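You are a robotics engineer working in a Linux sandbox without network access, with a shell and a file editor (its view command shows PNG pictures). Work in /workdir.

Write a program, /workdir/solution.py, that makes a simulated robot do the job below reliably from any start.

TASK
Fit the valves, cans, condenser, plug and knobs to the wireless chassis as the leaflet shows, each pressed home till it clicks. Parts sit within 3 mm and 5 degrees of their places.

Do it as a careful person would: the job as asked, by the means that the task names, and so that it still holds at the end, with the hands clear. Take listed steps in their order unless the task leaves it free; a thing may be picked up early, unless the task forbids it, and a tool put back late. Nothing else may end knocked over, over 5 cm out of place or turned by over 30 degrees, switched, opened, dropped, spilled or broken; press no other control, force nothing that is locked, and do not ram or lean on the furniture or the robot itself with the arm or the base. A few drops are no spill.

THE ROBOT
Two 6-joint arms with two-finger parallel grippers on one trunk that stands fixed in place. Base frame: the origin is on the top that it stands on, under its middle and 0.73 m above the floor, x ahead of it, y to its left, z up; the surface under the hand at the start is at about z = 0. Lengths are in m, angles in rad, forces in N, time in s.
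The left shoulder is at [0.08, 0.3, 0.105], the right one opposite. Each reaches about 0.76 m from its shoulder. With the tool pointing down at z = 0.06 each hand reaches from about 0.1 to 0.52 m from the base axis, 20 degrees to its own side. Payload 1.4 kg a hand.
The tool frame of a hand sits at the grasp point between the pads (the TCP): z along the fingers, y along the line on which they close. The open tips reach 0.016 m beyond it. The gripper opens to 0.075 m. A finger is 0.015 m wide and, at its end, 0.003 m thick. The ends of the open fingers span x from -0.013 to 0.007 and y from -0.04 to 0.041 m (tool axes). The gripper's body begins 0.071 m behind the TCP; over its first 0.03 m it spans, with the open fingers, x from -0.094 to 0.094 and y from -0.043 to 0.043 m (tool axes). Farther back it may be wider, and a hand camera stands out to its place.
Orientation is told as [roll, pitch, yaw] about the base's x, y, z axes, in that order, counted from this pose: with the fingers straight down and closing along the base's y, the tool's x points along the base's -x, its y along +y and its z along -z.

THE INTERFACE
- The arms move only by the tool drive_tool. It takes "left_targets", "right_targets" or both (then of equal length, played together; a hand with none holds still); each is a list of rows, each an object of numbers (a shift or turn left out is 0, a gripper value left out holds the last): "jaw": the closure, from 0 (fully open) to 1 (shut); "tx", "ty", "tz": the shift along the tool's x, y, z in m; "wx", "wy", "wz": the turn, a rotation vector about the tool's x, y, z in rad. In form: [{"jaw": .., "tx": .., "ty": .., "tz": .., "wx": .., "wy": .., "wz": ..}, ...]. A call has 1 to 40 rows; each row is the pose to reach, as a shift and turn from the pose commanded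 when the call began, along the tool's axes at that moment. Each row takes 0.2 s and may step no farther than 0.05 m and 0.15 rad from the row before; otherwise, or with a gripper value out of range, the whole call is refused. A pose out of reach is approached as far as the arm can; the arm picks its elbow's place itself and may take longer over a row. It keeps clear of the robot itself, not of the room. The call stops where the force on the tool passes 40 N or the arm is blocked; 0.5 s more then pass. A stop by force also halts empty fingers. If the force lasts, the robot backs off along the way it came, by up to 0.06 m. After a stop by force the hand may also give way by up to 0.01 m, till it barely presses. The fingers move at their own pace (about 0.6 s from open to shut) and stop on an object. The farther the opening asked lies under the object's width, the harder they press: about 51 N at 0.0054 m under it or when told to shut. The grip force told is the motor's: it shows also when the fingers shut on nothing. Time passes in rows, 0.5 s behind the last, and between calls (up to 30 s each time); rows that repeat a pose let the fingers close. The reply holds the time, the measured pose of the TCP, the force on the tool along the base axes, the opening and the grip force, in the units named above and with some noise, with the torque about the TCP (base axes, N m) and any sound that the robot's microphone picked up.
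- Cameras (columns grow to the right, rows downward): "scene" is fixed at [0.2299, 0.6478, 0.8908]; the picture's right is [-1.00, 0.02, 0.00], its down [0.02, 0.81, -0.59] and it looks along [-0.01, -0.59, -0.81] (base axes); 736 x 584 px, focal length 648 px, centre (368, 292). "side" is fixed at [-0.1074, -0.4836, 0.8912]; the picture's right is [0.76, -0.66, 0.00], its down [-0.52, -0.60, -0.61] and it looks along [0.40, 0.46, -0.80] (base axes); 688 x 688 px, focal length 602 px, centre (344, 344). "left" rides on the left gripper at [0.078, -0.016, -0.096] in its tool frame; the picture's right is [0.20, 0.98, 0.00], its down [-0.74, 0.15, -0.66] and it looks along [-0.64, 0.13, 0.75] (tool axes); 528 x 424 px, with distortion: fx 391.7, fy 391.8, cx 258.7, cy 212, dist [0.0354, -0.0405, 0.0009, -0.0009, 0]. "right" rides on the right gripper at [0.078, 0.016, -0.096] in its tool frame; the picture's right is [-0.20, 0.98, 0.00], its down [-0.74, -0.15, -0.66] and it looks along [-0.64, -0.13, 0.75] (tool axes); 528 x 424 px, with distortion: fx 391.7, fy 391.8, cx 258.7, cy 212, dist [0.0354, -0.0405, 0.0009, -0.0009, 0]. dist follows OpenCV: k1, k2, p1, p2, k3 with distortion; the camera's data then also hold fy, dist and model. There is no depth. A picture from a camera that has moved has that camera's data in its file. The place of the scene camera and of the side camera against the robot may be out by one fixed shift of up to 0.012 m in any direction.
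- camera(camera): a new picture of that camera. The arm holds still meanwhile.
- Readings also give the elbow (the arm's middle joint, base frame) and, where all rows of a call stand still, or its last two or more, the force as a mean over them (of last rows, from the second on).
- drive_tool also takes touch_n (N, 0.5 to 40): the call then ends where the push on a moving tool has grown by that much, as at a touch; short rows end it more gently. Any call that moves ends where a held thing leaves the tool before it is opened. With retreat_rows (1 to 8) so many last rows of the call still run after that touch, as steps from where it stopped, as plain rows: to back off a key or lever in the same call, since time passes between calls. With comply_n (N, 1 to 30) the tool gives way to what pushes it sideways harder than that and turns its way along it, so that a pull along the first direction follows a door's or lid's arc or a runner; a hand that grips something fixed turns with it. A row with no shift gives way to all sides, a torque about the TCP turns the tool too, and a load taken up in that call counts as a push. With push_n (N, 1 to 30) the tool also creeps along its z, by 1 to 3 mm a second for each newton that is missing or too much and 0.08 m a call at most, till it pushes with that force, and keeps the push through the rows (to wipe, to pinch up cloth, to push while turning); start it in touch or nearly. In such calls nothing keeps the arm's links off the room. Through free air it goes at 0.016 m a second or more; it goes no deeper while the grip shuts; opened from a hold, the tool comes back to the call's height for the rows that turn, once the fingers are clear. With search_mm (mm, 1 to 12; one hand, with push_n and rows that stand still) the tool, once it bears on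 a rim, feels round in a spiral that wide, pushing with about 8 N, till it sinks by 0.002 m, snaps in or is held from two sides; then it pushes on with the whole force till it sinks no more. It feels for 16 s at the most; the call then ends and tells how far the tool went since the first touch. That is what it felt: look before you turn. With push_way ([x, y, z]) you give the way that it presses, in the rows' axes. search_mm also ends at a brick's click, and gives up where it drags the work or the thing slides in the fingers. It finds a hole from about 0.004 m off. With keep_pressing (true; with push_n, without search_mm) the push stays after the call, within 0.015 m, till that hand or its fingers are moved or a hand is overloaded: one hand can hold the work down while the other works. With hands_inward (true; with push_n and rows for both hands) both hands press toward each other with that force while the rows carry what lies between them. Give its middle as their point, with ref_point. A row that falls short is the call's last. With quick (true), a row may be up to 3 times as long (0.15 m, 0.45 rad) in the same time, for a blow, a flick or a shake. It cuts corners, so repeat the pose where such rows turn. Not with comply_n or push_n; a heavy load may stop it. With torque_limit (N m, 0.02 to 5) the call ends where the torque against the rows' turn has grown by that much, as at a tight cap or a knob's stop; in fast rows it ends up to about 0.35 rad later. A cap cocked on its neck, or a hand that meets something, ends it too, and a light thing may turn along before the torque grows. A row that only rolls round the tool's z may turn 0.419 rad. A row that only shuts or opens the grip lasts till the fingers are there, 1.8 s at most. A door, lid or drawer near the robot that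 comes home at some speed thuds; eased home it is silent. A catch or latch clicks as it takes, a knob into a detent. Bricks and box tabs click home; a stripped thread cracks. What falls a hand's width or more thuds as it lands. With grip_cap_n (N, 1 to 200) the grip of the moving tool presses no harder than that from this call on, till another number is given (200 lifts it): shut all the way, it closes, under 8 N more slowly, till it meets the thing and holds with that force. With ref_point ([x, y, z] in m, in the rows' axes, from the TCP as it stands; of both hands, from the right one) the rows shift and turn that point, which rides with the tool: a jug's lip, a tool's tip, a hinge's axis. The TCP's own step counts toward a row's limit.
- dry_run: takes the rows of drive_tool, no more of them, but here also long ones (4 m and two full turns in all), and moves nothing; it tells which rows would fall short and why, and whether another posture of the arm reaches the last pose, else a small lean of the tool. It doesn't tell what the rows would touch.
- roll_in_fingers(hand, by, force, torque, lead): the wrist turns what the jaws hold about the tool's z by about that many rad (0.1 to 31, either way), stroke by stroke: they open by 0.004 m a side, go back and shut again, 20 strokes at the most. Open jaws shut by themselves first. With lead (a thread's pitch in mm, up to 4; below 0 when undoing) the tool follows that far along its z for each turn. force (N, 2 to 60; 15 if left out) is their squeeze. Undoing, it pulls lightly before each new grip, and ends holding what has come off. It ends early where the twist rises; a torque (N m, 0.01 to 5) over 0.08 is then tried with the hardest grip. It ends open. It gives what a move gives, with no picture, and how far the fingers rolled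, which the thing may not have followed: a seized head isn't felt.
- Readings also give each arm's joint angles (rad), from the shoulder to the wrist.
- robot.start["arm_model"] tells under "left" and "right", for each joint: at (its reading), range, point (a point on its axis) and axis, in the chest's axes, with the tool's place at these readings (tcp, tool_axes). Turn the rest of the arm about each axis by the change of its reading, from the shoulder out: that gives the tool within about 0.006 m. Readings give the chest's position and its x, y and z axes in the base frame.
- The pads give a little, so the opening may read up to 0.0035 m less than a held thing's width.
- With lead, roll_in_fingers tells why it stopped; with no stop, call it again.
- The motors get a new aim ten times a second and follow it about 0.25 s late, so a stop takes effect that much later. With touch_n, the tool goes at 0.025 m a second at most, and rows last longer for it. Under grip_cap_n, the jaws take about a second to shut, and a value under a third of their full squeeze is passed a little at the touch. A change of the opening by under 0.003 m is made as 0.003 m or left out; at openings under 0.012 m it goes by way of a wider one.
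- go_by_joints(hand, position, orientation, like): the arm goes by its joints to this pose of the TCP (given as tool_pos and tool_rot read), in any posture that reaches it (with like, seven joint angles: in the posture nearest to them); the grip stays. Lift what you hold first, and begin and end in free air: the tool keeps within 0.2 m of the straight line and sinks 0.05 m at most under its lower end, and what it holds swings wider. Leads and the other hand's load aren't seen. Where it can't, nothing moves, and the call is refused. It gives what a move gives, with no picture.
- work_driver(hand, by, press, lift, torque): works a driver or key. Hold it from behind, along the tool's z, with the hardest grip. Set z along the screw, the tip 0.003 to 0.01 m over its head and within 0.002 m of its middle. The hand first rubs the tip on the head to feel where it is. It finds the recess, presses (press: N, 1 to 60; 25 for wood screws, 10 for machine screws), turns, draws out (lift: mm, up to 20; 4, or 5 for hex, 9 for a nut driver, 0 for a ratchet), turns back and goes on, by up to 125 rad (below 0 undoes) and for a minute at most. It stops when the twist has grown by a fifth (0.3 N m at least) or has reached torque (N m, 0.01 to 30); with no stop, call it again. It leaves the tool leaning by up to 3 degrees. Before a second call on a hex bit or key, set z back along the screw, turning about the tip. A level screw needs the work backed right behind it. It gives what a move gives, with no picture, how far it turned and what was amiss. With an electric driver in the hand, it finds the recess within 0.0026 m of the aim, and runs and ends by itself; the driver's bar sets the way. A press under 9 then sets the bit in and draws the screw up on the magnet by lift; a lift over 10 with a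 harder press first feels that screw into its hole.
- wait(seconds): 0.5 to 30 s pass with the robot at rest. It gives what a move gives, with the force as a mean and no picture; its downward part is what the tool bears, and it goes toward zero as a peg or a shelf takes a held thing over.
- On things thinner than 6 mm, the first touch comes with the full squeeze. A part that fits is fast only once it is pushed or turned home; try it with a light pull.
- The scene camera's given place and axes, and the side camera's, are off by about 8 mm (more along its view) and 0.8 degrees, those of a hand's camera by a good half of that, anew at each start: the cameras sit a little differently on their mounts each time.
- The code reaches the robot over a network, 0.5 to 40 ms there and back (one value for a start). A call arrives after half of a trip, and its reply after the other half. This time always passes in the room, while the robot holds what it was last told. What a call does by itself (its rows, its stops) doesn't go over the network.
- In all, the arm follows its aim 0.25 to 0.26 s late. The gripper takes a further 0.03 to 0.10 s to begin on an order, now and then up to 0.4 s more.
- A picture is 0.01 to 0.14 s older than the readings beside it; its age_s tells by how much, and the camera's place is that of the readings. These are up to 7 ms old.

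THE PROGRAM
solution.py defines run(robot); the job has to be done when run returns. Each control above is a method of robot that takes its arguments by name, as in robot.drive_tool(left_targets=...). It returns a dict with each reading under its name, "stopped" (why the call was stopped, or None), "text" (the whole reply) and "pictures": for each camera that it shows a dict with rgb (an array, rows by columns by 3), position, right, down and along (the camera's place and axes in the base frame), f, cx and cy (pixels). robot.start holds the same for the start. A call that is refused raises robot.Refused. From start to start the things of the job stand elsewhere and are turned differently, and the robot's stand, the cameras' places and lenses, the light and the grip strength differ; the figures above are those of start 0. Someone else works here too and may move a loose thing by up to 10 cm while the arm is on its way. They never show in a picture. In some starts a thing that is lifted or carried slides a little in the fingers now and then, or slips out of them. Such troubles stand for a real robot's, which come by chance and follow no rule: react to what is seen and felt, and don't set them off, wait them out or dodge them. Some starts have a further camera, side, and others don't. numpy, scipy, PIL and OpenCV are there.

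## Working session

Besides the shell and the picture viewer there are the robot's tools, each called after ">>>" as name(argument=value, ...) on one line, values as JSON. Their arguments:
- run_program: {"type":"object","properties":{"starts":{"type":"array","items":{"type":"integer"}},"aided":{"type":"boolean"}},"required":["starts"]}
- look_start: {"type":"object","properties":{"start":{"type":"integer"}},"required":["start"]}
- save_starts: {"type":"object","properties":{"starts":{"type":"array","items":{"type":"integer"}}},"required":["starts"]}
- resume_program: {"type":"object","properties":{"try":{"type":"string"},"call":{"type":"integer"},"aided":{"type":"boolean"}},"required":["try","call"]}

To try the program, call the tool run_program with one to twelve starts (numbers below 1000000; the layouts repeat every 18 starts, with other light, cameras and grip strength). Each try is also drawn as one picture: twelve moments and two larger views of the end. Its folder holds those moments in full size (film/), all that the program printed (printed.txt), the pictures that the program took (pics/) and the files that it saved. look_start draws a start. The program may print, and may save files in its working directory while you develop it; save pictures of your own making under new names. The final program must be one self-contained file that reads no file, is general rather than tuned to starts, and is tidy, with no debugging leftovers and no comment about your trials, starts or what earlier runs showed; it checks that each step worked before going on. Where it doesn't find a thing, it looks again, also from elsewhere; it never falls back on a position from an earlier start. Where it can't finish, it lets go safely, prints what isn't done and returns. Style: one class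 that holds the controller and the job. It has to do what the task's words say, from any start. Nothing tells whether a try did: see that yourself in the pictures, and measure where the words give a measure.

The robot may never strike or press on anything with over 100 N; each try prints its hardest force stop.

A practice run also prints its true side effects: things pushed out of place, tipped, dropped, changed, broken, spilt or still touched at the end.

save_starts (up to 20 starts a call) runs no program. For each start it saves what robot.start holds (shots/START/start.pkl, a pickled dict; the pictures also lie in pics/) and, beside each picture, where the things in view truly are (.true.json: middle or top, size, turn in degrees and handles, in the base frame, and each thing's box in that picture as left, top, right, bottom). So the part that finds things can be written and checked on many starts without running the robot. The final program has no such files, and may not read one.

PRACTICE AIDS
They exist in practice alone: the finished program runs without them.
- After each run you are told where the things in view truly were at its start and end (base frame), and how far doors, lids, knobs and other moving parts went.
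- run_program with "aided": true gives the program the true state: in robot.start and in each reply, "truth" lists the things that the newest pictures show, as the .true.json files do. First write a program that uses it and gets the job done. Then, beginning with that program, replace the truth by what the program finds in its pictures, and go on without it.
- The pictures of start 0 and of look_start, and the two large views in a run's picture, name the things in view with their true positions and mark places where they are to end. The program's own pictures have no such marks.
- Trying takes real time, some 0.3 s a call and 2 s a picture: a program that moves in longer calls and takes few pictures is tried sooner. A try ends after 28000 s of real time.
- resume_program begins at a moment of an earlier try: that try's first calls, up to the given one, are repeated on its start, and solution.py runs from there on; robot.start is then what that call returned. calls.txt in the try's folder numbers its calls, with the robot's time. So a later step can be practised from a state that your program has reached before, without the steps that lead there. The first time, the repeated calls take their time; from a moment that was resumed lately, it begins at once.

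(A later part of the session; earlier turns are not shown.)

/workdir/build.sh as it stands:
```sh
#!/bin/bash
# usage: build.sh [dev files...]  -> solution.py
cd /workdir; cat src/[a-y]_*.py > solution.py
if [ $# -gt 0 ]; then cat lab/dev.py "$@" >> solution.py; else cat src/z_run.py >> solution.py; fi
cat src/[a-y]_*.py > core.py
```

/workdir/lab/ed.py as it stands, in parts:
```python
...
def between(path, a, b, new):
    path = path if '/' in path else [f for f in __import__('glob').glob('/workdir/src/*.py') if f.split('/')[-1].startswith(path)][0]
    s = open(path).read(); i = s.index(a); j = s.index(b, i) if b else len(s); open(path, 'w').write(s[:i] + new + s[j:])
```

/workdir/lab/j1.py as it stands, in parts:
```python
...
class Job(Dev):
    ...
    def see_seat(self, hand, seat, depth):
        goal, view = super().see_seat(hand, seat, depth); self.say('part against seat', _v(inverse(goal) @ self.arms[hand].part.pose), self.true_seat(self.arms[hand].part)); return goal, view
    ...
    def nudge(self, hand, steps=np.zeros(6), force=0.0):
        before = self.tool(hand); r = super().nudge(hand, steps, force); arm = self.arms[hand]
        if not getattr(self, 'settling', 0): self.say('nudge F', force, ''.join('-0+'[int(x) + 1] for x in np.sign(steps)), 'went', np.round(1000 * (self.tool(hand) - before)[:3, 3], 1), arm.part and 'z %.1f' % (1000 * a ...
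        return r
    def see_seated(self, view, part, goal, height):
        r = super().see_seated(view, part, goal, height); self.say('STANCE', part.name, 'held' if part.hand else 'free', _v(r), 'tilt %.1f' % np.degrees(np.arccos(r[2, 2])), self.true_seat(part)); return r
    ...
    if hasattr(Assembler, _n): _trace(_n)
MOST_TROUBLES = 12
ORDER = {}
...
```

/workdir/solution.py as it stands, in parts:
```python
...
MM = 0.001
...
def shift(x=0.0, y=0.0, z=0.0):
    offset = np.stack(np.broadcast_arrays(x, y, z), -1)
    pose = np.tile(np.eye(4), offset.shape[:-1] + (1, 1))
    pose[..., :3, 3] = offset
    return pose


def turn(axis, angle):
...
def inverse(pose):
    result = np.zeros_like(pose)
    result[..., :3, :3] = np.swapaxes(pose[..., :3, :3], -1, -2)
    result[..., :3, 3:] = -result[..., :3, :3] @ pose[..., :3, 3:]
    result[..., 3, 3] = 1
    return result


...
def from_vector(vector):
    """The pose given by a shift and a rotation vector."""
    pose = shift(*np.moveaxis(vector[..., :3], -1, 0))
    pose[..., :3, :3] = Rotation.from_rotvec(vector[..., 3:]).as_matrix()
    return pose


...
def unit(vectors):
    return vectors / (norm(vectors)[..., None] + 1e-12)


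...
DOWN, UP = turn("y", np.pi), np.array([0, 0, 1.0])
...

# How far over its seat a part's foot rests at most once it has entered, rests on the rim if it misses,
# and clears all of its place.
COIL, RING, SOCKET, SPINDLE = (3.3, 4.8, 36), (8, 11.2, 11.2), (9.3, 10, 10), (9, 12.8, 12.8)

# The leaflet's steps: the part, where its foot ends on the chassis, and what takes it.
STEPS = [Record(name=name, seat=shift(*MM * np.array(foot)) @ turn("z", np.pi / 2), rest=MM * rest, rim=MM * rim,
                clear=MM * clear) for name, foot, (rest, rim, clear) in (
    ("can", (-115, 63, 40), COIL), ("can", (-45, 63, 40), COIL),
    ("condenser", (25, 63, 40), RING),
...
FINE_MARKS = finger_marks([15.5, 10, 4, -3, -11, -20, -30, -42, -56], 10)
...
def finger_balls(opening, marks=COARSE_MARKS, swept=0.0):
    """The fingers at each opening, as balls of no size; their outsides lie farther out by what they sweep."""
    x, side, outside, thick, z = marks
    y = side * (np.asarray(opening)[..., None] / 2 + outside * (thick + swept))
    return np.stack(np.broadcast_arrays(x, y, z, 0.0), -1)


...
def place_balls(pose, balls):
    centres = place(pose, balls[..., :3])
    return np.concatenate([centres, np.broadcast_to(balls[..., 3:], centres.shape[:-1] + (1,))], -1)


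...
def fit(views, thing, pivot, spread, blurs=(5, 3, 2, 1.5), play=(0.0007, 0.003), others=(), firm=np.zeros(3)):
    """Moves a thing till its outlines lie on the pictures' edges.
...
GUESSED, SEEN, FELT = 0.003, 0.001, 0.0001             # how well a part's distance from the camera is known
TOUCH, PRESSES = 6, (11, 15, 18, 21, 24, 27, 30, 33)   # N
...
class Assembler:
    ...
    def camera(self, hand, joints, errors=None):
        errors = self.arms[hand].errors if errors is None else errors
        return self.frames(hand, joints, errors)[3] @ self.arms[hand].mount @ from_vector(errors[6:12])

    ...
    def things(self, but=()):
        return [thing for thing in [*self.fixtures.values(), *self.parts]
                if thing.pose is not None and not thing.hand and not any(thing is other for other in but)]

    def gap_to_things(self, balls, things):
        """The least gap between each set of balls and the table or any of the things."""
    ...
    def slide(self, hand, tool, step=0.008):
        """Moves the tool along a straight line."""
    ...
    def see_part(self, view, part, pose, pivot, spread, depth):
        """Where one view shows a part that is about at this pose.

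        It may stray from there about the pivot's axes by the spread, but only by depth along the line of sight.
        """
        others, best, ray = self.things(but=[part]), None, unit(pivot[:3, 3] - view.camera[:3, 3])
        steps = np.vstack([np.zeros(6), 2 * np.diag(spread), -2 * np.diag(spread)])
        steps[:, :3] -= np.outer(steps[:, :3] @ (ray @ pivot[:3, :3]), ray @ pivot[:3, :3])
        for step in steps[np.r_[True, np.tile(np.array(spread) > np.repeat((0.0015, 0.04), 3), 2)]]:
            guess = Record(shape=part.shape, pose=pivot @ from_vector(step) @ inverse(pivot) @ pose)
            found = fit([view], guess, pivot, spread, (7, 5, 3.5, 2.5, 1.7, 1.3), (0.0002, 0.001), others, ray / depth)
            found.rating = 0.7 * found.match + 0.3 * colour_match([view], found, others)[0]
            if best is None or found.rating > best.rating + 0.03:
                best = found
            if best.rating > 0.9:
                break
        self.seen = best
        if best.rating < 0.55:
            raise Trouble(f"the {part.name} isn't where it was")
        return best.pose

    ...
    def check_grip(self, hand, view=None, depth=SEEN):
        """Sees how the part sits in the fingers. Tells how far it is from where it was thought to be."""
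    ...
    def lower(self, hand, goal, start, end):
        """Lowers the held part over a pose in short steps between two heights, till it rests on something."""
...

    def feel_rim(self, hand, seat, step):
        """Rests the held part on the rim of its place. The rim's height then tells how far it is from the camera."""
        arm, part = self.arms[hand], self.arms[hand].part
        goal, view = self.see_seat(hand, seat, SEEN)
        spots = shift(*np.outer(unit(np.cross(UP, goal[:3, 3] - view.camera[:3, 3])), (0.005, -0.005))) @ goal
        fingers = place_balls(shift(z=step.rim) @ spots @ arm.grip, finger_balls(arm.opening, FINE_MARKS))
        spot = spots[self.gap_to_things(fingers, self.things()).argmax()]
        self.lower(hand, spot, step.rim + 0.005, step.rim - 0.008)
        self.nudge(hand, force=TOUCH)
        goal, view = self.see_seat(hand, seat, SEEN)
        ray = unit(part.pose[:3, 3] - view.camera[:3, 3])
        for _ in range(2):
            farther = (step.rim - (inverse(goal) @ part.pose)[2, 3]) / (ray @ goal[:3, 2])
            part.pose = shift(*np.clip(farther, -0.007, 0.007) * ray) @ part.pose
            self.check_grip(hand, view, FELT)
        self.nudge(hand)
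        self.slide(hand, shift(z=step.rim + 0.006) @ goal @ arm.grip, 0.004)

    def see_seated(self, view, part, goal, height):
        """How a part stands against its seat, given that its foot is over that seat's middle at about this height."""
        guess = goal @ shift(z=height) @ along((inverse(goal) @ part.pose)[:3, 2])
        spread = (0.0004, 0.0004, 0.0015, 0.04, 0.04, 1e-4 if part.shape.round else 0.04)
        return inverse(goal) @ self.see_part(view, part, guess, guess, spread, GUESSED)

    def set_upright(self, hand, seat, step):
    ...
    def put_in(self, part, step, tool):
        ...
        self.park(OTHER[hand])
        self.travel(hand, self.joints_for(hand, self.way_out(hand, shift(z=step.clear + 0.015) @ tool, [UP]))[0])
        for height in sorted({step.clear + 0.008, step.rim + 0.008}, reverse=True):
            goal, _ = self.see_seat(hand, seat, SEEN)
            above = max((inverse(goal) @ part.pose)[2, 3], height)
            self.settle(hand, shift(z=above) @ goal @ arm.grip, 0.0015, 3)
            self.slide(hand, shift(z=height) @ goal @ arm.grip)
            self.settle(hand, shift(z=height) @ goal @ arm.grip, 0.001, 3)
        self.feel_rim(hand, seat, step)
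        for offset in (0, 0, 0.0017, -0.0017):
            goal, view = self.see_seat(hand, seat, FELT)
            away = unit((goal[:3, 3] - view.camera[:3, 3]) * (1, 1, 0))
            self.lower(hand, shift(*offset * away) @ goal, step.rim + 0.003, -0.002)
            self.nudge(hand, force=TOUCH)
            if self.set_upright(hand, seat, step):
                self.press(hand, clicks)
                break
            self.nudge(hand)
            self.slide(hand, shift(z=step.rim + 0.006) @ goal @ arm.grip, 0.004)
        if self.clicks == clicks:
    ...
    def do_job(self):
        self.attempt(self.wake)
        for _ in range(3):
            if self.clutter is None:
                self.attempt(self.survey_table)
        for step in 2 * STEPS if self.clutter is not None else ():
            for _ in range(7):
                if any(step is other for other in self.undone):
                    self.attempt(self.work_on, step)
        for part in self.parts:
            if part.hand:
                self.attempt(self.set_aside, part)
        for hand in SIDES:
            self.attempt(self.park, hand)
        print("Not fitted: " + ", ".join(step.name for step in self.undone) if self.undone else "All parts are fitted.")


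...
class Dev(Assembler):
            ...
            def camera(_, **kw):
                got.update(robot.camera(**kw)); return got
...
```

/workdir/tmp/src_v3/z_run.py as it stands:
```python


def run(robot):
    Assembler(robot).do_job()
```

```bash
cd /workdir; cat > /tmp/e.py <<'E'
import sys; sys.path.insert(0,'/workdir/lab'); from ed import *
between('a_','# How far over its seat a part','    ("can", (-115','''# How far over its seat a part's foot rests at most once it has entered, rests on the rim if it misses,
# and clears all of its place; and whether that rim is flat.
COIL, RING, SOCKET, SPINDLE = (3.3, 4.8, 36, False), (8, 11.2, 11.2, False), (9.3, 10, 10, True), (9, 12.8, 12.8, True)

# The leaflet's steps: the part, where its foot ends on the chassis, and what takes it.
STEPS = [Record(name=name, seat=shift(*MM * np.array(foot)) @ turn("z", np.pi / 2), rest=MM * rest, rim=MM * rim,
                clear=MM * clear, flat=flat) for name, foot, (rest, rim, clear, flat) in (
''')
between('f_','    def feel_rim','    def see_seated','''    def feel_rim(self, hand, seat, step):
        """Rests the held part on the rim of its place, whose height then tells how far it is from the camera.

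        Tells whether the part stayed on that rim.
        """
        arm, part = self.arms[hand], self.arms[hand].part
        goal, view = self.see_seat(hand, seat, SEEN)
        aside = unit(np.cross(UP, goal[:3, 3] - view.camera[:3, 3]))
        spots = shift(*np.outer(aside, (0.005, -0.005))) @ goal
        fingers = place_balls(shift(z=step.rim) @ spots @ arm.grip, finger_balls(arm.opening, FINE_MARKS))
        spot = spots[self.gap_to_things(fingers, self.things()).argmax()]
        self.lower(hand, spot, step.rim + 0.005, step.rim - 0.008)
        self.nudge(hand, force=TOUCH)
        goal, view = self.see_seat(hand, seat, SEEN)
        stayed, ray = abs((part.pose - goal)[:3, 3] @ aside) > 0.003, unit(part.pose[:3, 3] - view.camera[:3, 3])
        for _ in range(2 * stayed):
            farther = (step.rim - (inverse(goal) @ part.pose)[2, 3]) / (ray @ goal[:3, 2])
            part.pose = shift(*np.clip(farther, -0.007, 0.007) * ray) @ part.pose
            self.check_grip(hand, view, FELT)
        self.nudge(hand)
        self.slide(hand, shift(z=step.rim + 0.006) @ goal @ arm.grip, 0.004)
        return stayed

''')
sub('f_','''        self.feel_rim(hand, seat, step)
        for offset in (0, 0, 0.0017, -0.0017):
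            goal, view = self.see_seat(hand, seat, FELT)
''','''        depth = FELT if step.flat and self.feel_rim(hand, seat, step) else SEEN
        for offset in (0, 0, 0.0017, -0.0017):
            goal, view = self.see_seat(hand, seat, depth)
''')
sub('d_','''        for step in steps[np.r_[True, np.tile(np.array(spread) > np.repeat((0.0015, 0.04), 3), 2)]]:
            guess = Record(shape=part.shape, pose=pivot @ from_vector(step) @ inverse(pivot) @ pose)
            found = fit([view], guess, pivot, spread, (7, 5, 3.5, 2.5, 1.7, 1.3), (0.0002, 0.001), others, ray / depth)
''','''        steps = steps[np.r_[True, np.tile(np.array(spread) > np.repeat((0.0015, 0.04), 3), 2)]]
        for step, blurs in [(np.zeros(6), (2.5, 2, 1.7, 1.3))] + [(step, (7, 5, 3.5, 2.5, 1.7, 1.3)) for step in steps]:
            guess = Record(shape=part.shape, pose=pivot @ from_vector(step) @ inverse(pivot) @ pose)
            found = fit([view], guess, pivot, spread, blurs, (0.0002, 0.001), others, ray / depth)
''')
sub('d_','''            if best.rating > 0.9:
''','''            if best.rating > 0.93:
''')
sub('d_','found.rating > best.rating + 0.03:','found.rating > best.rating + 0.02:')
sub('f_','for _ in range(7):','for _ in range(10):')
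E
python3 /tmp/e.py; sed -i 's/^MOST_TROUBLES = 12/MOST_TROUBLES = 16/' lab/j1.py; ./build.sh lab/j1.py; python3 -c "import ast;ast.parse(open('solution.py').read())"
```

```text
(no output)
```

>>> run_program(starts=[0,6,9,11,14,16], aided=true)

```text
start 0: the program ran to its end; ended at 1688 s after 987 calls; force stops 1, the hardest at 40 N; side effects: none; picture: runs/024_start0/film.png
truly, at the start (base frame, m): wireless chassis middle [0.33, 0.005, 0.04], turned -90.0 degrees; red valve middle [0.143, 0.346, 0.016], turned 139.0 degrees; gold valve middle [0.366, 0.211, 0.027], turned 35.0 degrees; grey valve middle [0.429, 0.383, 0.015], turned 86.0 degrees; slim glass valve middle [0.286, 0.193, 0.024], turned 128.0 degrees; fat glass valve middle [0.327, 0.369, 0.02], turned 83.0 degrees; screening can middle [0.413, -0.188, 0.029], turned 137.0 degrees; screening can middle [0.563, -0.345, 0.019], turned 152.0 degrees; blue condenser middle [0.415, -0.337, 0.04], turned -90.0 degrees; brown knob middle [0.263, -0.352, 0.02], turned 45.0 degrees; cream knob middle [0.303, -0.2, 0.02], turned -92.0 degrees; brown knob middle [0.243, -0.27, 0.02], turned -9.0 degrees; black voltage plug middle [0.342, -0.284, 0.017], turned -73.0 degrees; valve board middle [0.34, 0.27, 0.01], turned -90.0 degrees; knob board middle [0.34, -0.275, 0.011], turned -90.0 degrees; checked cloth middle [0.33, 0.477, 0.022], its own corners [[0.297, 0.388, 0.001], [0.413, 0.452, 0.001], [0.427, 0.48, 0.001], [0.192, 0.529, 0.001]], 28% lying open
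truly, at the end (base frame, m): wireless chassis middle [0.33, 0.005, 0.04], turned -90.0 degrees; red valve middle [0.33, 0.125, 0.081], turned -115.0 degrees; gold valve middle [0.33, 0.065, 0.085], turned 141.0 degrees; grey valve middle [0.33, 0.005, 0.076], turned 104.0 degrees; slim glass valve middle [0.331, -0.055, 0.086], turned 24.0 degrees; fat glass valve middle [0.33, -0.115, 0.082], turned 119.0 degrees; screening can middle [0.393, 0.12, 0.066], turned -176.0 degrees; screening can middle [0.393, 0.05, 0.066], turned 29.0 degrees; blue condenser middle [0.393, -0.02, 0.07], turned -103.0 degrees; brown knob middle [0.266, 0.115, 0.056], turned -166.0 degrees; cream knob middle [0.266, 0.04, 0.056], turned 65.0 degrees; brown knob middle [0.266, -0.035, 0.056], turned 156.0 degrees; black voltage plug middle [0.266, -0.11, 0.057], turned 90.0 degrees; yellow shirt middle [0.317, -0.479, 0.024], its own corners (two of the hem, then the upper outer ends) [[0.221, -0.466, 0.005], [0.403, -0.391, 0.003], [0.36, -0.454, 0.008], [0.323, -0.534, 0.003]], the middle of its top edge [0.293, -0.413, 0.001], 20% lying open; checked cloth middle [0.33, 0.477, 0.022], its own corners [[0.297, 0.388, 0.001], [0.413, 0.452, 0.001], [0.427, 0.48, 0.001], [0.192, 0.529, 0.001]], 28% lying open; knob board middle [0.34, -0.275, 0.011], turned -90.0 degrees
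Trouble: a pose was out of reach.
All parts are fitted.

start 6: the program ran to its end; ended at 1932 s after 1119 calls; force stops 0; side effects: none; picture: runs/024_start6/film.png
truly, at the start (base frame, m): wireless chassis middle [0.373, 0.011, 0.04], turned -92.0 degrees; red valve middle [0.233, 0.357, 0.02], turned -170.0 degrees; gold valve middle [0.337, 0.327, 0.027], turned -31.0 degrees; grey valve middle [0.433, 0.31, 0.044], turned -93.0 degrees; slim glass valve middle [0.279, 0.235, 0.054], turned -93.0 degrees; fat glass valve middle [0.369, 0.229, 0.029], turned -102.0 degrees; screening can middle [0.405, -0.189, 0.029], turned -56.0 degrees; screening can middle [0.415, -0.275, 0.036], turned -90.0 degrees; blue condenser middle [0.475, -0.254, 0.015], turned -89.0 degrees; brown knob middle [0.268, -0.167, 0.013], turned -178.0 degrees; cream knob middle [0.316, -0.229, 0.02], turned -113.0 degrees; brown knob middle [0.265, -0.305, 0.02], turned -90.0 degrees; black voltage plug middle [0.312, -0.348, 0.017], turned 75.0 degrees; valve board middle [0.356, 0.272, 0.01], turned -93.0 degrees; knob board middle [0.34, -0.275, 0.011], turned -90.0 degrees; checked cloth middle [0.329, 0.477, 0.022], its own corners [[0.297, 0.388, 0.001], [0.413, 0.452, 0.001], [0.427, 0.48, 0.001], [0.192, 0.529, 0.001]], 28% lying open
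truly, at the end (base frame, m): wireless chassis middle [0.373, 0.011, 0.04], turned -92.0 degrees; red valve middle [0.377, 0.131, 0.081], turned -170.0 degrees; gold valve middle [0.375, 0.071, 0.085], turned 141.0 degrees; grey valve middle [0.373, 0.011, 0.076], turned -17.0 degrees; slim glass valve middle [0.371, -0.05, 0.086], turned -171.0 degrees; fat glass valve middle [0.37, -0.109, 0.082], turned -46.0 degrees; screening can middle [0.44, 0.124, 0.066], turned -153.0 degrees; screening can middle [0.437, 0.054, 0.066], turned -44.0 degrees; blue condenser middle [0.435, -0.016, 0.07], turned 1.0 degrees; brown knob middle [0.312, 0.123, 0.056], turned 96.0 degrees; cream knob middle [0.31, 0.048, 0.056], turned 5.0 degrees; brown knob middle [0.308, -0.027, 0.056], turned -49.0 degrees; black voltage plug middle [0.305, -0.102, 0.056], turned 88.0 degrees; yellow shirt middle [0.317, -0.479, 0.024], its own corners (two of the hem, then the upper outer ends) [[0.221, -0.466, 0.005], [0.403, -0.391, 0.003], [0.36, -0.454, 0.008], [0.323, -0.534, 0.003]], the middle of its top edge [0.293, -0.413, 0.001], 20% lying open; checked cloth middle [0.329, 0.477, 0.022], its own corners [[0.297, 0.388, 0.001], [0.413, 0.452, 0.001], [0.427, 0.48, 0.001], [0.192, 0.529, 0.002]], 28% lying open; knob board middle [0.34, -0.275, 0.011], turned -90.0 degrees
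Trouble: stopped in row 9 (right hand): the held thing left the tool; the commanded pose is now the measured one.
Trouble: stopped in row 7 (left hand): the held thing left the tool; the commanded pose is now the measured one.
Trouble: the plug didn't click.
All parts are fitted.

start 9: the program ran to its end; ended at 1789 s after 1083 calls; force stops 3, the hardest at 40 N; side effects: none; picture: runs/024_start9/film.png
truly, at the start (base frame, m): wireless chassis middle [0.33, -0.045, 0.04], turned -90.0 degrees; red valve middle [0.266, 0.264, 0.049], turned -91.0 degrees; gold valve middle [0.414, 0.178, 0.053], turned -91.0 degrees; grey valve middle [0.416, 0.262, 0.044], turned -91.0 degrees; slim glass valve middle [0.309, 0.198, 0.025], turned 24.0 degrees; fat glass valve middle [0.331, 0.294, 0.03], turned -33.0 degrees; screening can middle [0.429, -0.225, 0.029], turned 72.0 degrees; screening can middle [0.548, -0.427, 0.019], turned 143.0 degrees; blue condenser middle [0.382, -0.389, 0.025], turned 169.0 degrees; brown knob middle [0.258, -0.243, 0.02], turned -54.0 degrees; cream knob middle [0.337, -0.285, 0.02], turned 133.0 degrees; brown knob middle [0.288, -0.345, 0.02], turned -149.0 degrees; black voltage plug middle [0.223, -0.371, 0.01], turned -90.0 degrees; knob board middle [0.34, -0.325, 0.011], turned -90.0 degrees; valve board middle [0.34, 0.221, 0.01], turned -91.0 degrees; checked cloth middle [0.329, 0.427, 0.022], its own corners [[0.297, 0.338, 0.001], [0.413, 0.402, 0.001], [0.427, 0.43, 0.001], [0.192, 0.479, 0.001]], 28% lying open
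truly, at the end (base frame, m): wireless chassis middle [0.33, -0.045, 0.04], turned -90.0 degrees; red valve middle [0.33, 0.075, 0.081], turned -171.0 degrees; gold valve middle [0.33, 0.015, 0.085], turned -153.0 degrees; grey valve middle [0.33, -0.045, 0.076], turned -15.0 degrees; slim glass valve middle [0.33, -0.104, 0.086], turned -133.0 degrees; fat glass valve middle [0.33, -0.165, 0.082], turned -154.0 degrees; screening can middle [0.393, 0.07, 0.066], turned -142.0 degrees; screening can middle [0.393, 0.0, 0.066], turned 44.0 degrees; blue condenser middle [0.393, -0.07, 0.07], turned 120.0 degrees; brown knob middle [0.266, -0.085, 0.056], turned 155.0 degrees; cream knob middle [0.266, -0.01, 0.056], turned -109.0 degrees; brown knob middle [0.266, 0.065, 0.056], turned -136.0 degrees; black voltage plug middle [0.266, -0.16, 0.056], turned 90.0 degrees; checked cloth middle [0.329, 0.427, 0.022], its own corners [[0.297, 0.338, 0.001], [0.413, 0.402, 0.001], [0.427, 0.43, 0.001], [0.192, 0.479, 0.001]], 28% lying open; yellow shirt middle [0.317, -0.529, 0.024], its own corners (two of the hem, then the upper outer ends) [[0.221, -0.516, 0.005], [0.403, -0.441, 0.003], [0.36, -0.504, 0.008], [0.323, -0.584, 0.003]], the middle of its top edge [0.293, -0.463, 0.001], 20% lying open; knob board middle [0.34, -0.325, 0.011], turned -90.0 degrees
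Trouble: the grey valve didn't click.
Trouble: the fingers didn't get round the fat glass valve.
All parts are fitted.

start 11: the program ran to its end; ended at 1816 s after 1074 calls; force stops 1, the hardest at 40 N; side effects: none; picture: runs/024_start11/film.png
truly, at the start (base frame, m): wireless chassis middle [0.252, 0.024, 0.04], turned -173.0 degrees; red valve middle [0.377, 0.384, 0.015], turned 87.0 degrees; gold valve middle [0.28, 0.38, 0.016], turned 116.0 degrees; grey valve middle [0.312, 0.197, 0.025], turned 25.0 degrees; slim glass valve middle [0.181, 0.199, 0.025], turned 90.0 degrees; fat glass valve middle [0.213, 0.263, 0.03], turned -73.0 degrees; screening can middle [0.386, -0.208, 0.029], turned 34.0 degrees; screening can middle [0.508, -0.337, 0.019], turned 151.0 degrees; blue condenser middle [0.342, -0.33, 0.025], turned 148.0 degrees; brown knob middle [0.188, -0.224, 0.02], turned 167.0 degrees; cream knob middle [0.29, -0.255, 0.02], turned -90.0 degrees; brown knob middle [0.26, -0.317, 0.02], turned -68.0 degrees; black voltage plug middle [0.311, -0.203, 0.017], turned 15.0 degrees; valve board middle [0.29, 0.27, 0.01], turned -90.0 degrees; knob board middle [0.29, -0.275, 0.011], turned -90.0 degrees; checked cloth middle [0.279, 0.477, 0.022], its own corners [[0.247, 0.388, 0.001], [0.363, 0.452, 0.001], [0.377, 0.48, 0.001], [0.142, 0.529, 0.001]], 28% lying open
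truly, at the end (base frame, m): wireless chassis middle [0.252, 0.024, 0.04], turned -173.0 degrees; red valve middle [0.371, 0.039, 0.081], turned -144.0 degrees; gold valve middle [0.311, 0.032, 0.085], turned -8.0 degrees; grey valve middle [0.252, 0.024, 0.076], turned 23.0 degrees; slim glass valve middle [0.192, 0.017, 0.086], turned 136.0 degrees; fat glass valve middle [0.133, 0.009, 0.082], turned -171.0 degrees; screening can middle [0.374, -0.024, 0.066], turned -79.0 degrees; screening can middle [0.305, -0.033, 0.066], turned -103.0 degrees; blue condenser middle [0.235, -0.042, 0.07], turned 154.0 degrees; brown knob middle [0.204, 0.082, 0.056], turned 144.0 degrees; cream knob middle [0.279, 0.092, 0.056], turned 26.0 degrees; brown knob middle [0.353, 0.101, 0.056], turned 134.0 degrees; black voltage plug middle [0.13, 0.073, 0.056], turned 7.0 degrees; yellow shirt middle [0.267, -0.479, 0.024], its own corners (two of the hem, then the upper outer ends) [[0.171, -0.466, 0.005], [0.353, -0.391, 0.003], [0.31, -0.454, 0.008], [0.273, -0.534, 0.003]], the middle of its top edge [0.243, -0.413, 0.001], 20% lying open; checked cloth middle [0.279, 0.477, 0.022], its own corners [[0.247, 0.388, 0.001], [0.363, 0.452, 0.001], [0.377, 0.48, 0.001], [0.142, 0.529, 0.001]], 28% lying open; knob board middle [0.29, -0.275, 0.011], turned -90.0 degrees
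Trouble: stopped in row 9 (left hand): the held thing left the tool; the commanded pose is now the measured one.
Trouble: the brown knob isn't where it was.
All parts are fitted.

start 14: the program ran to its end; ended at 1906 s after 1178 calls; force stops 2, the hardest at 40 N; side effects: none; picture: runs/024_start14/film.png
truly, at the start (base frame, m): wireless chassis middle [0.32, 0.044, 0.04], turned 175.0 degrees; red valve middle [0.256, 0.295, 0.049], turned -81.0 degrees; gold valve middle [0.31, 0.323, 0.027], turned -135.0 degrees; grey valve middle [0.368, 0.213, 0.025], turned -42.0 degrees; slim glass valve middle [0.431, 0.347, 0.025], turned 107.0 degrees; fat glass valve middle [0.336, 0.266, 0.05], turned -81.0 degrees; screening can middle [0.415, -0.213, 0.036], turned -90.0 degrees; screening can middle [0.469, -0.297, 0.024], turned 35.0 degrees; blue condenser middle [0.415, -0.337, 0.04], turned -90.0 degrees; brown knob middle [0.225, -0.175, 0.016], turned -63.0 degrees; cream knob middle [0.348, -0.187, 0.02], turned -108.0 degrees; brown knob middle [0.247, -0.284, 0.02], turned -87.0 degrees; black voltage plug middle [0.313, -0.356, 0.017], turned -150.0 degrees; valve board middle [0.336, 0.266, 0.01], turned -81.0 degrees; knob board middle [0.34, -0.275, 0.011], turned -90.0 degrees; checked cloth middle [0.329, 0.477, 0.022], its own corners [[0.297, 0.388, 0.001], [0.413, 0.452, 0.001], [0.427, 0.48, 0.001], [0.192, 0.529, 0.001]], 28% lying open
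truly, at the end (base frame, m): wireless chassis middle [0.32, 0.044, 0.04], turned 175.0 degrees; red valve middle [0.44, 0.034, 0.081], turned 170.0 degrees; gold valve middle [0.38, 0.039, 0.085], turned 84.0 degrees; grey valve middle [0.32, 0.045, 0.076], turned -65.0 degrees; slim glass valve middle [0.261, 0.049, 0.086], turned 98.0 degrees; fat glass valve middle [0.202, 0.054, 0.083], turned -127.0 degrees; screening can middle [0.429, -0.028, 0.066], turned -124.0 degrees; screening can middle [0.36, -0.022, 0.066], turned 88.0 degrees; blue condenser middle [0.29, -0.017, 0.07], turned -95.0 degrees; brown knob middle [0.285, 0.111, 0.056], turned 5.0 degrees; cream knob middle [0.36, 0.105, 0.056], turned -157.0 degrees; brown knob middle [0.435, 0.099, 0.056], turned -95.0 degrees; black voltage plug middle [0.211, 0.117, 0.056], turned 175.0 degrees; yellow shirt middle [0.317, -0.479, 0.024], its own corners (two of the hem, then the upper outer ends) [[0.221, -0.466, 0.005], [0.403, -0.391, 0.003], [0.36, -0.454, 0.009], [0.323, -0.534, 0.003]], the middle of its top edge [0.293, -0.413, 0.001], 20% lying open; checked cloth middle [0.329, 0.477, 0.022], its own corners [[0.297, 0.388, 0.001], [0.413, 0.452, 0.001], [0.427, 0.48, 0.001], [0.192, 0.529, 0.001]], 28% lying open; knob board middle [0.34, -0.275, 0.011], turned -90.0 degrees
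Trouble: the plug didn't click.
All parts are fitted.

start 16: the program ran to its end; ended at 1608 s after 966 calls; force stops 0; side effects: none; picture: runs/024_start16/film.png
truly, at the start (base frame, m): wireless chassis middle [0.304, 0.002, 0.04], turned 16.0 degrees; red valve middle [0.168, 0.124, 0.016], turned 49.0 degrees; gold valve middle [0.415, 0.228, 0.053], turned -90.0 degrees; grey valve middle [0.314, 0.338, 0.025], turned -144.0 degrees; slim glass valve middle [0.341, 0.196, 0.024], turned 7.0 degrees; fat glass valve middle [0.34, 0.27, 0.05], turned -90.0 degrees; screening can middle [0.445, -0.196, 0.029], turned 77.0 degrees; screening can middle [0.372, -0.272, 0.029], turned 10.0 degrees; blue condenser middle [0.534, -0.388, 0.015], turned 138.0 degrees; brown knob middle [0.241, -0.358, 0.02], turned -92.0 degrees; cream knob middle [0.283, -0.232, 0.02], turned -93.0 degrees; brown knob middle [0.248, -0.31, 0.02], turned 24.0 degrees; black voltage plug middle [0.397, -0.348, 0.017], turned 46.0 degrees; valve board middle [0.34, 0.27, 0.01], turned -90.0 degrees; knob board middle [0.34, -0.275, 0.011], turned -90.0 degrees; checked cloth middle [0.329, 0.477, 0.022], its own corners [[0.297, 0.388, 0.001], [0.413, 0.452, 0.001], [0.427, 0.48, 0.001], [0.192, 0.529, 0.001]], 28% lying open
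truly, at the end (base frame, m): wireless chassis middle [0.304, 0.002, 0.04], turned 16.0 degrees; red valve middle [0.188, -0.031, 0.081], turned -29.0 degrees; gold valve middle [0.246, -0.015, 0.085], turned -177.0 degrees; grey valve middle [0.304, 0.002, 0.076], turned 92.0 degrees; slim glass valve middle [0.363, 0.019, 0.086], turned -17.0 degrees; fat glass valve middle [0.419, 0.035, 0.082], turned -49.0 degrees; screening can middle [0.176, 0.03, 0.066], turned 133.0 degrees; screening can middle [0.243, 0.05, 0.066], turned -78.0 degrees; blue condenser middle [0.31, 0.069, 0.07], turned 35.0 degrees; brown knob middle [0.216, -0.09, 0.056], turned -165.0 degrees; cream knob middle [0.288, -0.069, 0.056], turned -167.0 degrees; brown knob middle [0.36, -0.048, 0.056], turned -21.0 degrees; black voltage plug middle [0.432, -0.027, 0.056], turned -164.0 degrees; checked cloth middle [0.329, 0.477, 0.022], its own corners [[0.297, 0.388, 0.001], [0.413, 0.452, 0.001], [0.427, 0.48, 0.001], [0.192, 0.529, 0.001]], 28% lying open; yellow shirt middle [0.317, -0.479, 0.024], its own corners (two of the hem, then the upper outer ends) [[0.221, -0.466, 0.005], [0.403, -0.391, 0.003], [0.36, -0.454, 0.008], [0.323, -0.534, 0.003]], the middle of its top edge [0.293, -0.413, 0.001], 20% lying open; valve board middle [0.34, 0.27, 0.01], turned -90.0 degrees
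All parts are fitted.
```

```bash
cd /workdir
cp -r src tmp/src_v4; python3 off/sum.py 024
```

```text
== 024_start0 1688.1  2381 c798  END [] 
  *   !! 615.5 ["left hand out of reach, approached as far as the arm can: row 5 (row 5: the arm would meet the robot's body; short by
  * 616.2 ('a pose was out of reach') drive:1016 < slide:1170 < pick:1726 < work_on:1908
  *   !! 1250.0 ['stops so far: 1, the hardest at 40 N', 'stopped in row 3 (right hand): the force on the tool passed its limit at 40 
  F 24 21 21 24 21 21 24 ? 15 21 21 18 | lowerings 000111111111
== 024_start6 1931.6  2700 c900  END [] 
  1463.7 plug l c0.8 s21 rest 10.0/10,9.9/10,9.3/9,10.0/10 F- FAIL
  *   !! 525.8 ['stopped in row 9 (right hand): the held thing left the tool; the commanded pose is now the measured one']
  * 526.5 ('stopped in row 9 : the held thing left the tool; ') drive:1016 < slide:1170 < pick:1726 < work_on:1908
  * 529.6 LOSE condenser right
  * 531.1 SEEK condenser
  *   !! 884.4 ['stopped in row 7 (left hand): the held thing left the tool; the commanded pose is now the measured one']
  * 885.1 ('stopped in row 7 : the held thing left the tool; ') drive:1016 < follow:1084 < travel:1075 < pass_on:1734 < work_on:1916
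  * 888.2 LOSE gold valve left
  * 889.7 SEEK gold valve
  * 1537.8 ("the plug didn't click") put_in:1867 < work_on:1912
  F 21 24 18 24 21 24 24 24 - 27 24 21 24 | lowerings 0001111141111
== 024_start9 1788.6  2490 c882  END [] 
  895.3 grey l c0.0 s19 rest 8.8/9 F- FAIL
  1708.3 brown knob r c0.4 s1 rest 10.8/11,10.8/11,1.4/2 F24 tilt 0.7/0 off 0.0
  *   !! 846.4 ['stops so far: 1, the hardest at 40 N', 'stopped in row 3 (left hand): the force on the tool passed its limit at 40 N 
  * 944.7 ("the grey valve didn't click") put_in:1867 < work_on:1912
  *   !! 993.0 ['stops so far: 2, the hardest at 40 N', 'stopped in row 3 (left hand): the force on the tool passed its limit at 40 N 
  *   !! 1137.4 ['stops so far: 3, the hardest at 40 N', 'stopped in row 3 (right hand): the force on the tool passed its limit at 40 
  * 1195.8 ("the fingers didn't get round the fat glass valve") take:1694 < pick:1725 < work_on:1908
  F 21 21 18 24 ? - ? ? 24 21 24 18 24 | lowerings 0001111111113
== 024_start11 1816.2  2596 c863  END [] 
  1726.2 brown knob r c0.5 s10 rest 0.4/2 F- FAIL
  *   !! 1137.0 ['stops so far: 1, the hardest at 40 N', 'stopped in row 3 (right hand): the force on the tool passed its limit at 40 
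  *   !! 1208.3 ['stops so far: 1, the hardest at 40 N', 'stopped in row 9 (left hand): the held thing left the tool; the commanded po
  * 1209.0 ('stopped in row 9 : the held thing left the tool; ') drive:1016 < slide:1170 < pick:1726 < work_on:1908
  * 1212.0 LOSE fat glass valve left
  * 1213.6 SEEK fat glass valve
  * 1764.3 ("the brown knob isn't where it was") see_part:1536 < see_part:2008 < check_grip:1713 < see_seat:1774 < see_seat:2019 < set_upright:1818 < put_in:1861
  F 24 21 21 24 24 24 ? 24 21 21 21 - 24 | lowerings 0001111121111
== 024_start14 1906.4  2717 c968  END [] 
  1211.9 fat l c0.0 s6 rest 11.0/10,11.1/10,7.4/6 F21 tilt 3.1/2 off 1.6
  1387.8 plug l c0.4 s21 rest 9.9/10,10.0/10,9.9/10,9.9/10 F- FAIL
  *   !! 780.7 ['stops so far: 1, the hardest at 40 N', 'stopped in row 3 (right hand): the force on the tool passed its limit at 40 N
  * 807.2 LOSE grey valve None
  * 807.2 SEEK grey valve
  *   !! 981.7 ['stops so far: 2, the hardest at 40 N', 'stopped in row 2 (right hand): the force on the tool passed its limit at 40 N
  * 1321.2 IN_THE_WAY plug
  * 1471.2 ("the plug didn't click") put_in:1867 < work_on:1912
  F 21 21 21 24 ? ? 21 21 - 21 21 21 21 | lowerings 0001111341111
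== 024_start16 1607.9  2277 c774  END [] 
  1368.6 brown knob r c0.3 s0 rest 10.7/11,9.4/10,1.0/1 F24 tilt 0.4/0 off 0.2
  * 1215.5 IN_THE_WAY plug
  F 21 18 24 24 24 24 24 24 21 24 24 18 | lowerings 000111111311
```

View /workdir/runs/024_start6/film.png

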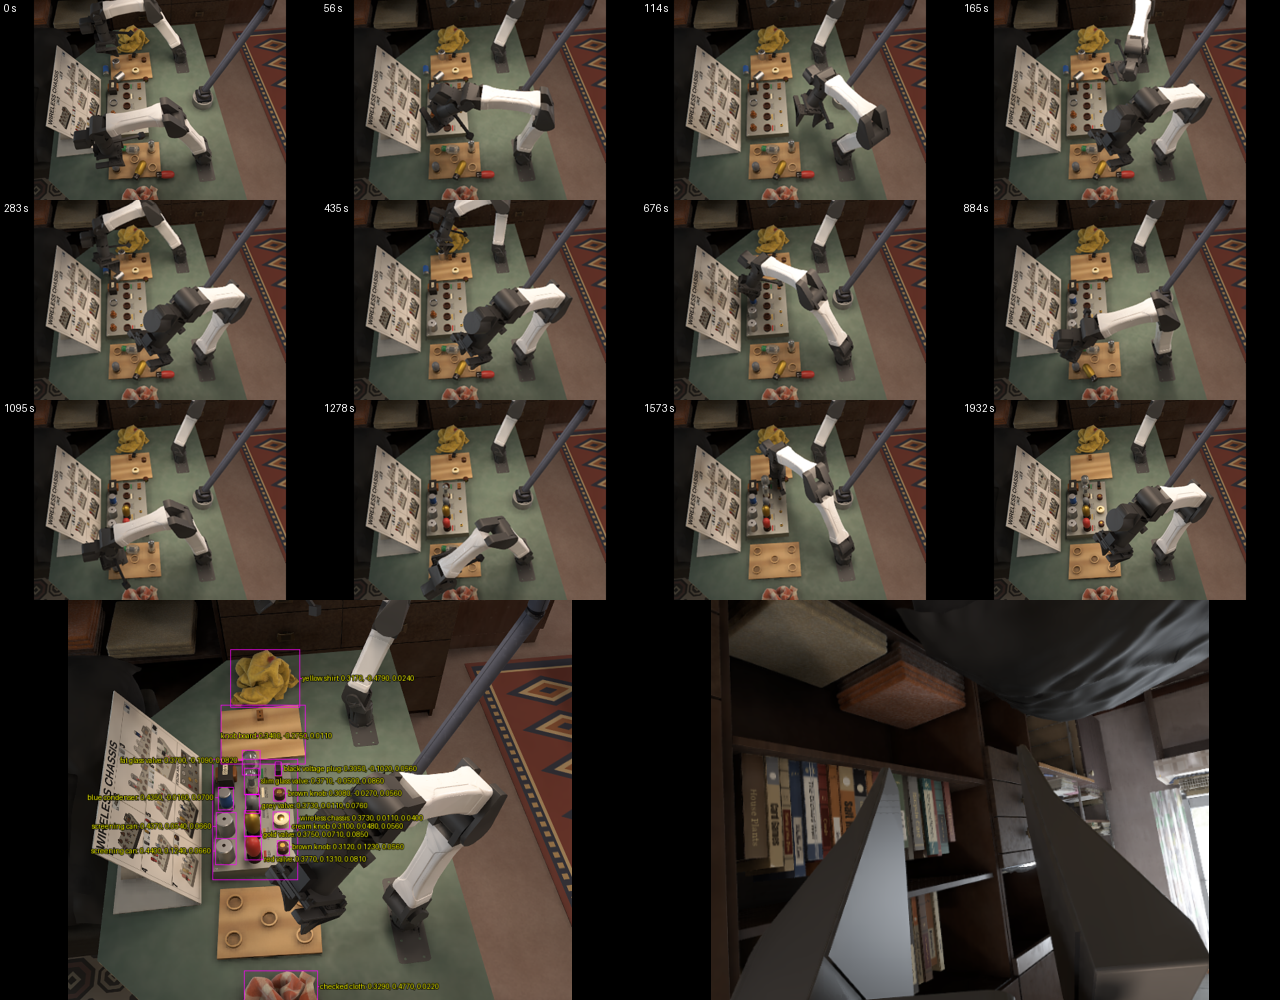

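```bash
cd /workdir; tail -4 runs/024_start6/out.txt | cut -c1-200; awk '$1>1463 && $1<1620' runs/024_start6/out.txt | grep -v "see v\|chassis off\|settle" | cut -c1-7,19-170 | head -90
```

```text
1920.1  2692 c896    see v240 brown knob rating 0.95 n 202 moved [0.0 0.0 0.6 mm | 0.2 0.4 -0.0 deg] tilt 0.6 ('T', [-15, -2, 0], 0)
1920.1  2692 c896    STANCE brown knob free [0.0 0.0 0.6 mm | 0.3 1.0 -0.0 deg] tilt 1.0 ('TRUE', [0.2, 0.4, 0.0], 0, 0.046, 43)
1920.1  2692 c896    BACK_OUT right
1931.6  2700 c900  END [] {'left': [0.96, 1.03, 0.9, 1.15, 1.07, 1.07], 'right': [0.92, 1.06, 1.04, 1.09, 1.09, 1.16]}
1463.7   plan plug left put cost 0.8 (21, 33) w 14.0 None
1463.7   PUT_IN plug plug
1469.7    part against seat [0.3 0.9 32.4 mm | -1.1 0.3 0.8 deg] ('TRUE', [0.3, 1.0, 32.0], 1, 0.073, 181)
1473.7    FEEL_RIM left plug
1473.7     part against seat [-0.2 0.7 18.4 mm | 0.3 0.1 0.7 deg] ('TRUE', [0.3, -0.0, 18.0], 0, 0.059, 180)
1473.7     LOWER left
1479.5      nudge F 0.0 0+000+ went [-0.4  1.1 -4.3] z 52.4 [-1.7, 2.9, 2.1]
1480.6      nudge F 0.0 0-+-0- went [ 0.2 -0.2  0.6] z 53.0 [3.7, -5.5, 2.8]
1481.8      nudge F 0.0 0+00-+ went [-0.3  0.5 -1.6] z 51.4 [-3.9, 6.9, 0.7]
1482.9     nudge F 6 000000 went [ 0.2 -0.  -0. ] z 51.4 [-1.7, 1.4, 4.1]
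1482.9     part against seat [-6.4 0.7 10.3 mm | 0.7 -0.1 -0.8 deg] ('TRUE', [0.5, -6.0, 10.0], 1, 0.051, 179)
1484.2     nudge F 0.0 000000 went [ 0.2 -0.9  0.9] z 51.7 [0.1, 0.6, 0.1]
1485.6    part against seat [1.1 2.4 14.0 mm | 0.1 0.3 0.4 deg] ('TRUE', [-1.8, 1.9, 14.0], 1, 0.055, 180)
1485.6    LOWER left
1492.6     nudge F 0.0 0+000+ went [ 0.1  0.  -0.8] z 53.3 [0.2, 0.9, 0.9]
1493.7     nudge F 0.0 0+000+ went [ 0.1  0.2 -1.5] z 51.8 [-2.5, 2.4, 1.3]
1494.8     nudge F 0.0 0-+-0- went [-0.4  1.1  0.5] z 52.5 [4.6, -5.9, 3.9]
1496.0    nudge F 6 000000 went [-0.8  0.2 -1.4] z 51.1 [-0.3, 0.4, 4.9]
1496.0    SET_UPRIGHT left plug
1496.0     part against seat [-0.4 1.8 10.0 mm | 0.2 -0.7 -0.1 deg] ('TRUE', [-1.7, -0.1, 10.0], 2, 0.051, 180)
1497.2    nudge F 0.0 000000 went [ 1.  -0.8  1.4] z 52.3 [0.7, -0.5, -0.2]
1498.6    part against seat [-0.5 2.4 14.1 mm | 0.0 -0.2 0.1 deg] ('TRUE', [-2.7, -0.1, 14.0], 1, 0.055, 180)
1498.6    LOWER left
1505.6     nudge F 0.0 0+-0-- went [ 1.5 -2.3 -3. ] z 51.4 [-4.8, 6.4, -2.4]
1506.8     nudge F 0.0 00+0-+ went [-0.2 -0.1  0.3] z 51.7 [0.3, -0.7, 2.3]
1508.0     nudge F 0.0 0-+-0- went [-0.3 -0.1  0.4] z 52.1 [4.9, -5.7, 4.0]
1509.1    nudge F 6 000000 went [-0.1  0.3 -1.4] z 50.8 [-0.1, -2.1, 5.0]
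1509.1    SET_UPRIGHT left plug
1509.1     part against seat [1.7 -0.3 9.9 mm | -0.7 -0.3 0.3 deg] ('TRUE', [0.2, 2.0, 10.0], 1, 0.051, 180)
1510.4    nudge F 0.0 000000 went [ 0.9 -1.2  1.5] z 52.0 [1.1, 0.2, 0.8]
1511.7    part against seat [-0.1 2.4 14.6 mm | 0.2 -0.0 0.1 deg] ('TRUE', [-2.7, -0.1, 15.0], 1, 0.056, 180)
1511.7    LOWER left
1518.8     nudge F 0.0 0+000+ went [ 0.2  0.5 -2.2] z 52.4 [-1.7, 2.9, 0.3]
1520.0     nudge F 0.0 0+00-+ went [ 0.  -0.2 -1.6] z 50.8 [-3.6, 4.0, 1.0]
1521.1     nudge F 0.0 0-+-0- went [-0.3  0.1  0.9] z 51.9 [4.0, -6.6, 4.2]
1522.2    nudge F 6 000000 went [-0.5  0.6 -1.5] z 50.3 [-1.3, 1.9, 3.3]
1522.2    SET_UPRIGHT left plug
1522.2     part against seat [-0.2 -0.8 9.3 mm | -0.6 0.2 0.4 deg] ('TRUE', [1.3, 0.0, 9.0], 1, 0.05, 180)
1523.5    nudge F 0.0 000000 went [ 0.6 -1.1  1.6] z 51.3 [-1.0, 2.2, -1.4]
1524.8    part against seat [-2.7 0.0 14.4 mm | 0.1 -0.1 -0.4 deg] ('TRUE', [0.4, -2.0, 15.0], 1, 0.056, 179)
1524.8    LOWER left
1531.8     nudge F 0.0 0+0-0+ went [ 1.8 -2.8  0. ] z 54.8 [-0.9, -0.7, 1.5]
1532.9     nudge F 0.0 0++000 went [-1.   2.1 -3.2] z 51.6 [0.1, -0.5, 5.2]
1534.1     nudge F 0.0 0+0000 went [-0.3 -0.2 -0.1] z 51.5 [-4.3, 5.1, 1.1]
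1535.2    nudge F 6 000000 went [-0.3 -0.2 -0.6] z 50.9 [-1.0, 3.3, 3.3]
1535.2    SET_UPRIGHT left plug
1535.2     part against seat [1.0 3.3 10.0 mm | 0.2 0.4 -0.5 deg] ('TRUE', [-2.8, 1.9, 10.0], 1, 0.051, 179)
1536.5    nudge F 0.0 000000 went [ 1.  -0.7  1.3] z 51.8 [0.5, -0.9, 0.9]
1537.8  TROUBLE Trouble("the plug didn't click") put_in:1867 < work_on:1912
1537.8  RECOVER
1540.1   BACK_OUT right
1540.9   BACK_OUT left
1542.5  WORK_ON plug
1542.5   plan plug left put cost 2.4 (20, 34) w 14.0 None
1542.5   PUT_IN plug plug
1545.5    part against seat [-2.1 2.3 36.6 mm | -1.0 -0.2 0.4 deg] ('TRUE', [-2.6, -2.1, 37.0], 1, 0.078, 180)
1548.5    FEEL_RIM left plug
1548.5     part against seat [-1.0 1.7 15.6 mm | 1.5 0.2 -0.1 deg] ('TRUE', [-0.7, -1.0, 16.0], 1, 0.056, 179)
1548.5     LOWER left
1553.3      nudge F 0.0 0+000+ went [-0.   1.2 -2.9] z 55.3 [-0.3, 0.4, 2.4]
1554.5      nudge F 0.0 0+0-0- went [ 1.  -1.1 -2.9] z 52.4 [-2.0, 2.8, -0.3]
1555.6      nudge F 0.0 0+00-+ went [ 0.6 -0.2 -0.7] z 51.7 [-1.7, 3.5, 1.5]
1556.8      nudge F 0.0 0+00-+ went [-0.5 -0.6 -0.5] z 51.1 [-3.9, 5.5, 1.1]
1557.9     nudge F 6 000000 went [-0.3  0.3 -0.2] z 51.0 [0.2, 0.9, 5.0]
1557.9     part against seat [-5.0 -0.8 9.9 mm | 0.2 -0.1 -0.8 deg] ('TRUE', [1.5, -5.0, 10.0], 1, 0.051, 179)
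1559.2     nudge F 0.0 000000 went [ 0.4 -1.1  1.5] z 52.1 [0.6, 0.3, 0.3]
1560.5    part against seat [0.1 1.9 14.5 mm | -0.1 -0.0 0.6 deg] ('TRUE', [-1.7, -0.1, 15.0], 1, 0.055, 180)
1560.5    LOWER left
1566.4     nudge F 0.0 0+000+ went [ 0.   0.3 -1.9] z 51.8 [-2.6, 2.6, 0.2]
1567.5     nudge F 0.0 0+000+ went [-0.4 -0.4 -0.1] z 51.7 [-0.6, 1.9, 1.8]
1568.7     nudge F 0.0 00+-+- went [ 0.2 -0.5 -1.8] z 49.9 [2.7, -4.8, 4.8]
1569.8    nudge F 6 000000 went [-0.3  0.5 -1.2] z 48.7 [-1.4, 2.2, 3.6]
1569.8    SET_UPRIGHT left plug
1569.8     part against seat [-0.1 0.3 8.0 mm | -0.3 0.3 0.4 deg] ('TRUE', [0.3, -0.0, 8.0], 0, 0.049, 180)
1569.8     STANCE plug held [-0.1 0.0 7.8 mm | -0.4 0.2 0.2 deg] tilt 0.5 ('TRUE', [0.3, -0.0, 8.0], 0, 0.049, 180)
1569.8    PRESS left
1571.1     nudge F 11 000000 went [-0.3 -0.5 -1.4] z 47.1 [1.7, -1.2, 8.4]
1572.2     nudge F 15 000000 went [-0.2  0.5 -2.5] z 44.5 [0.7, 0.5, 13.0]
1573.4     nudge F 18 000000 went [-0.5  0.6 -0.8] z 43.8 [-1.1, 1.1, 15.2]
1574.5     nudge F 21 000000 went [-0.1  0.1 -1.5] z 42.3 [-0.6, 0.5, 19.7]
1575.7     nudge F 24 000000 went [-1.   1.4 -2.4] z 39.8 [-0.9, 1.1, 21.5]
1576.8     nudge F 27 000000 went [-0.2  0.7 -4.5] z 35.3 [-1.0, 0.0, 23.3]
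1578.7     nudge F 0.0 000000 went [ 2.7 -3.4  6.3] z 41.6 [3.3, -4.3, 3.7]
1578.7    LET_GO left plug
1580.7     jaws left 32.5 -> 31.9 0.0
1580.7    STANCE plug free [-0.0 0.0 -0.1 mm | 0.4 0.1 -0.1 deg] tilt 0.4 ('TRUE', [0.3, -0.0, 0.0], 0, 0.041, 180)
1580.7    BACK_OUT left
1582.8  WORK_ON brown knob
1582.8   INSPECT brown knob
1604.6    accept brown knob rating 0.90 [ 0.2512 -0.1702  0.0135] tilt 91 votes 0.0 moved 2.4
```

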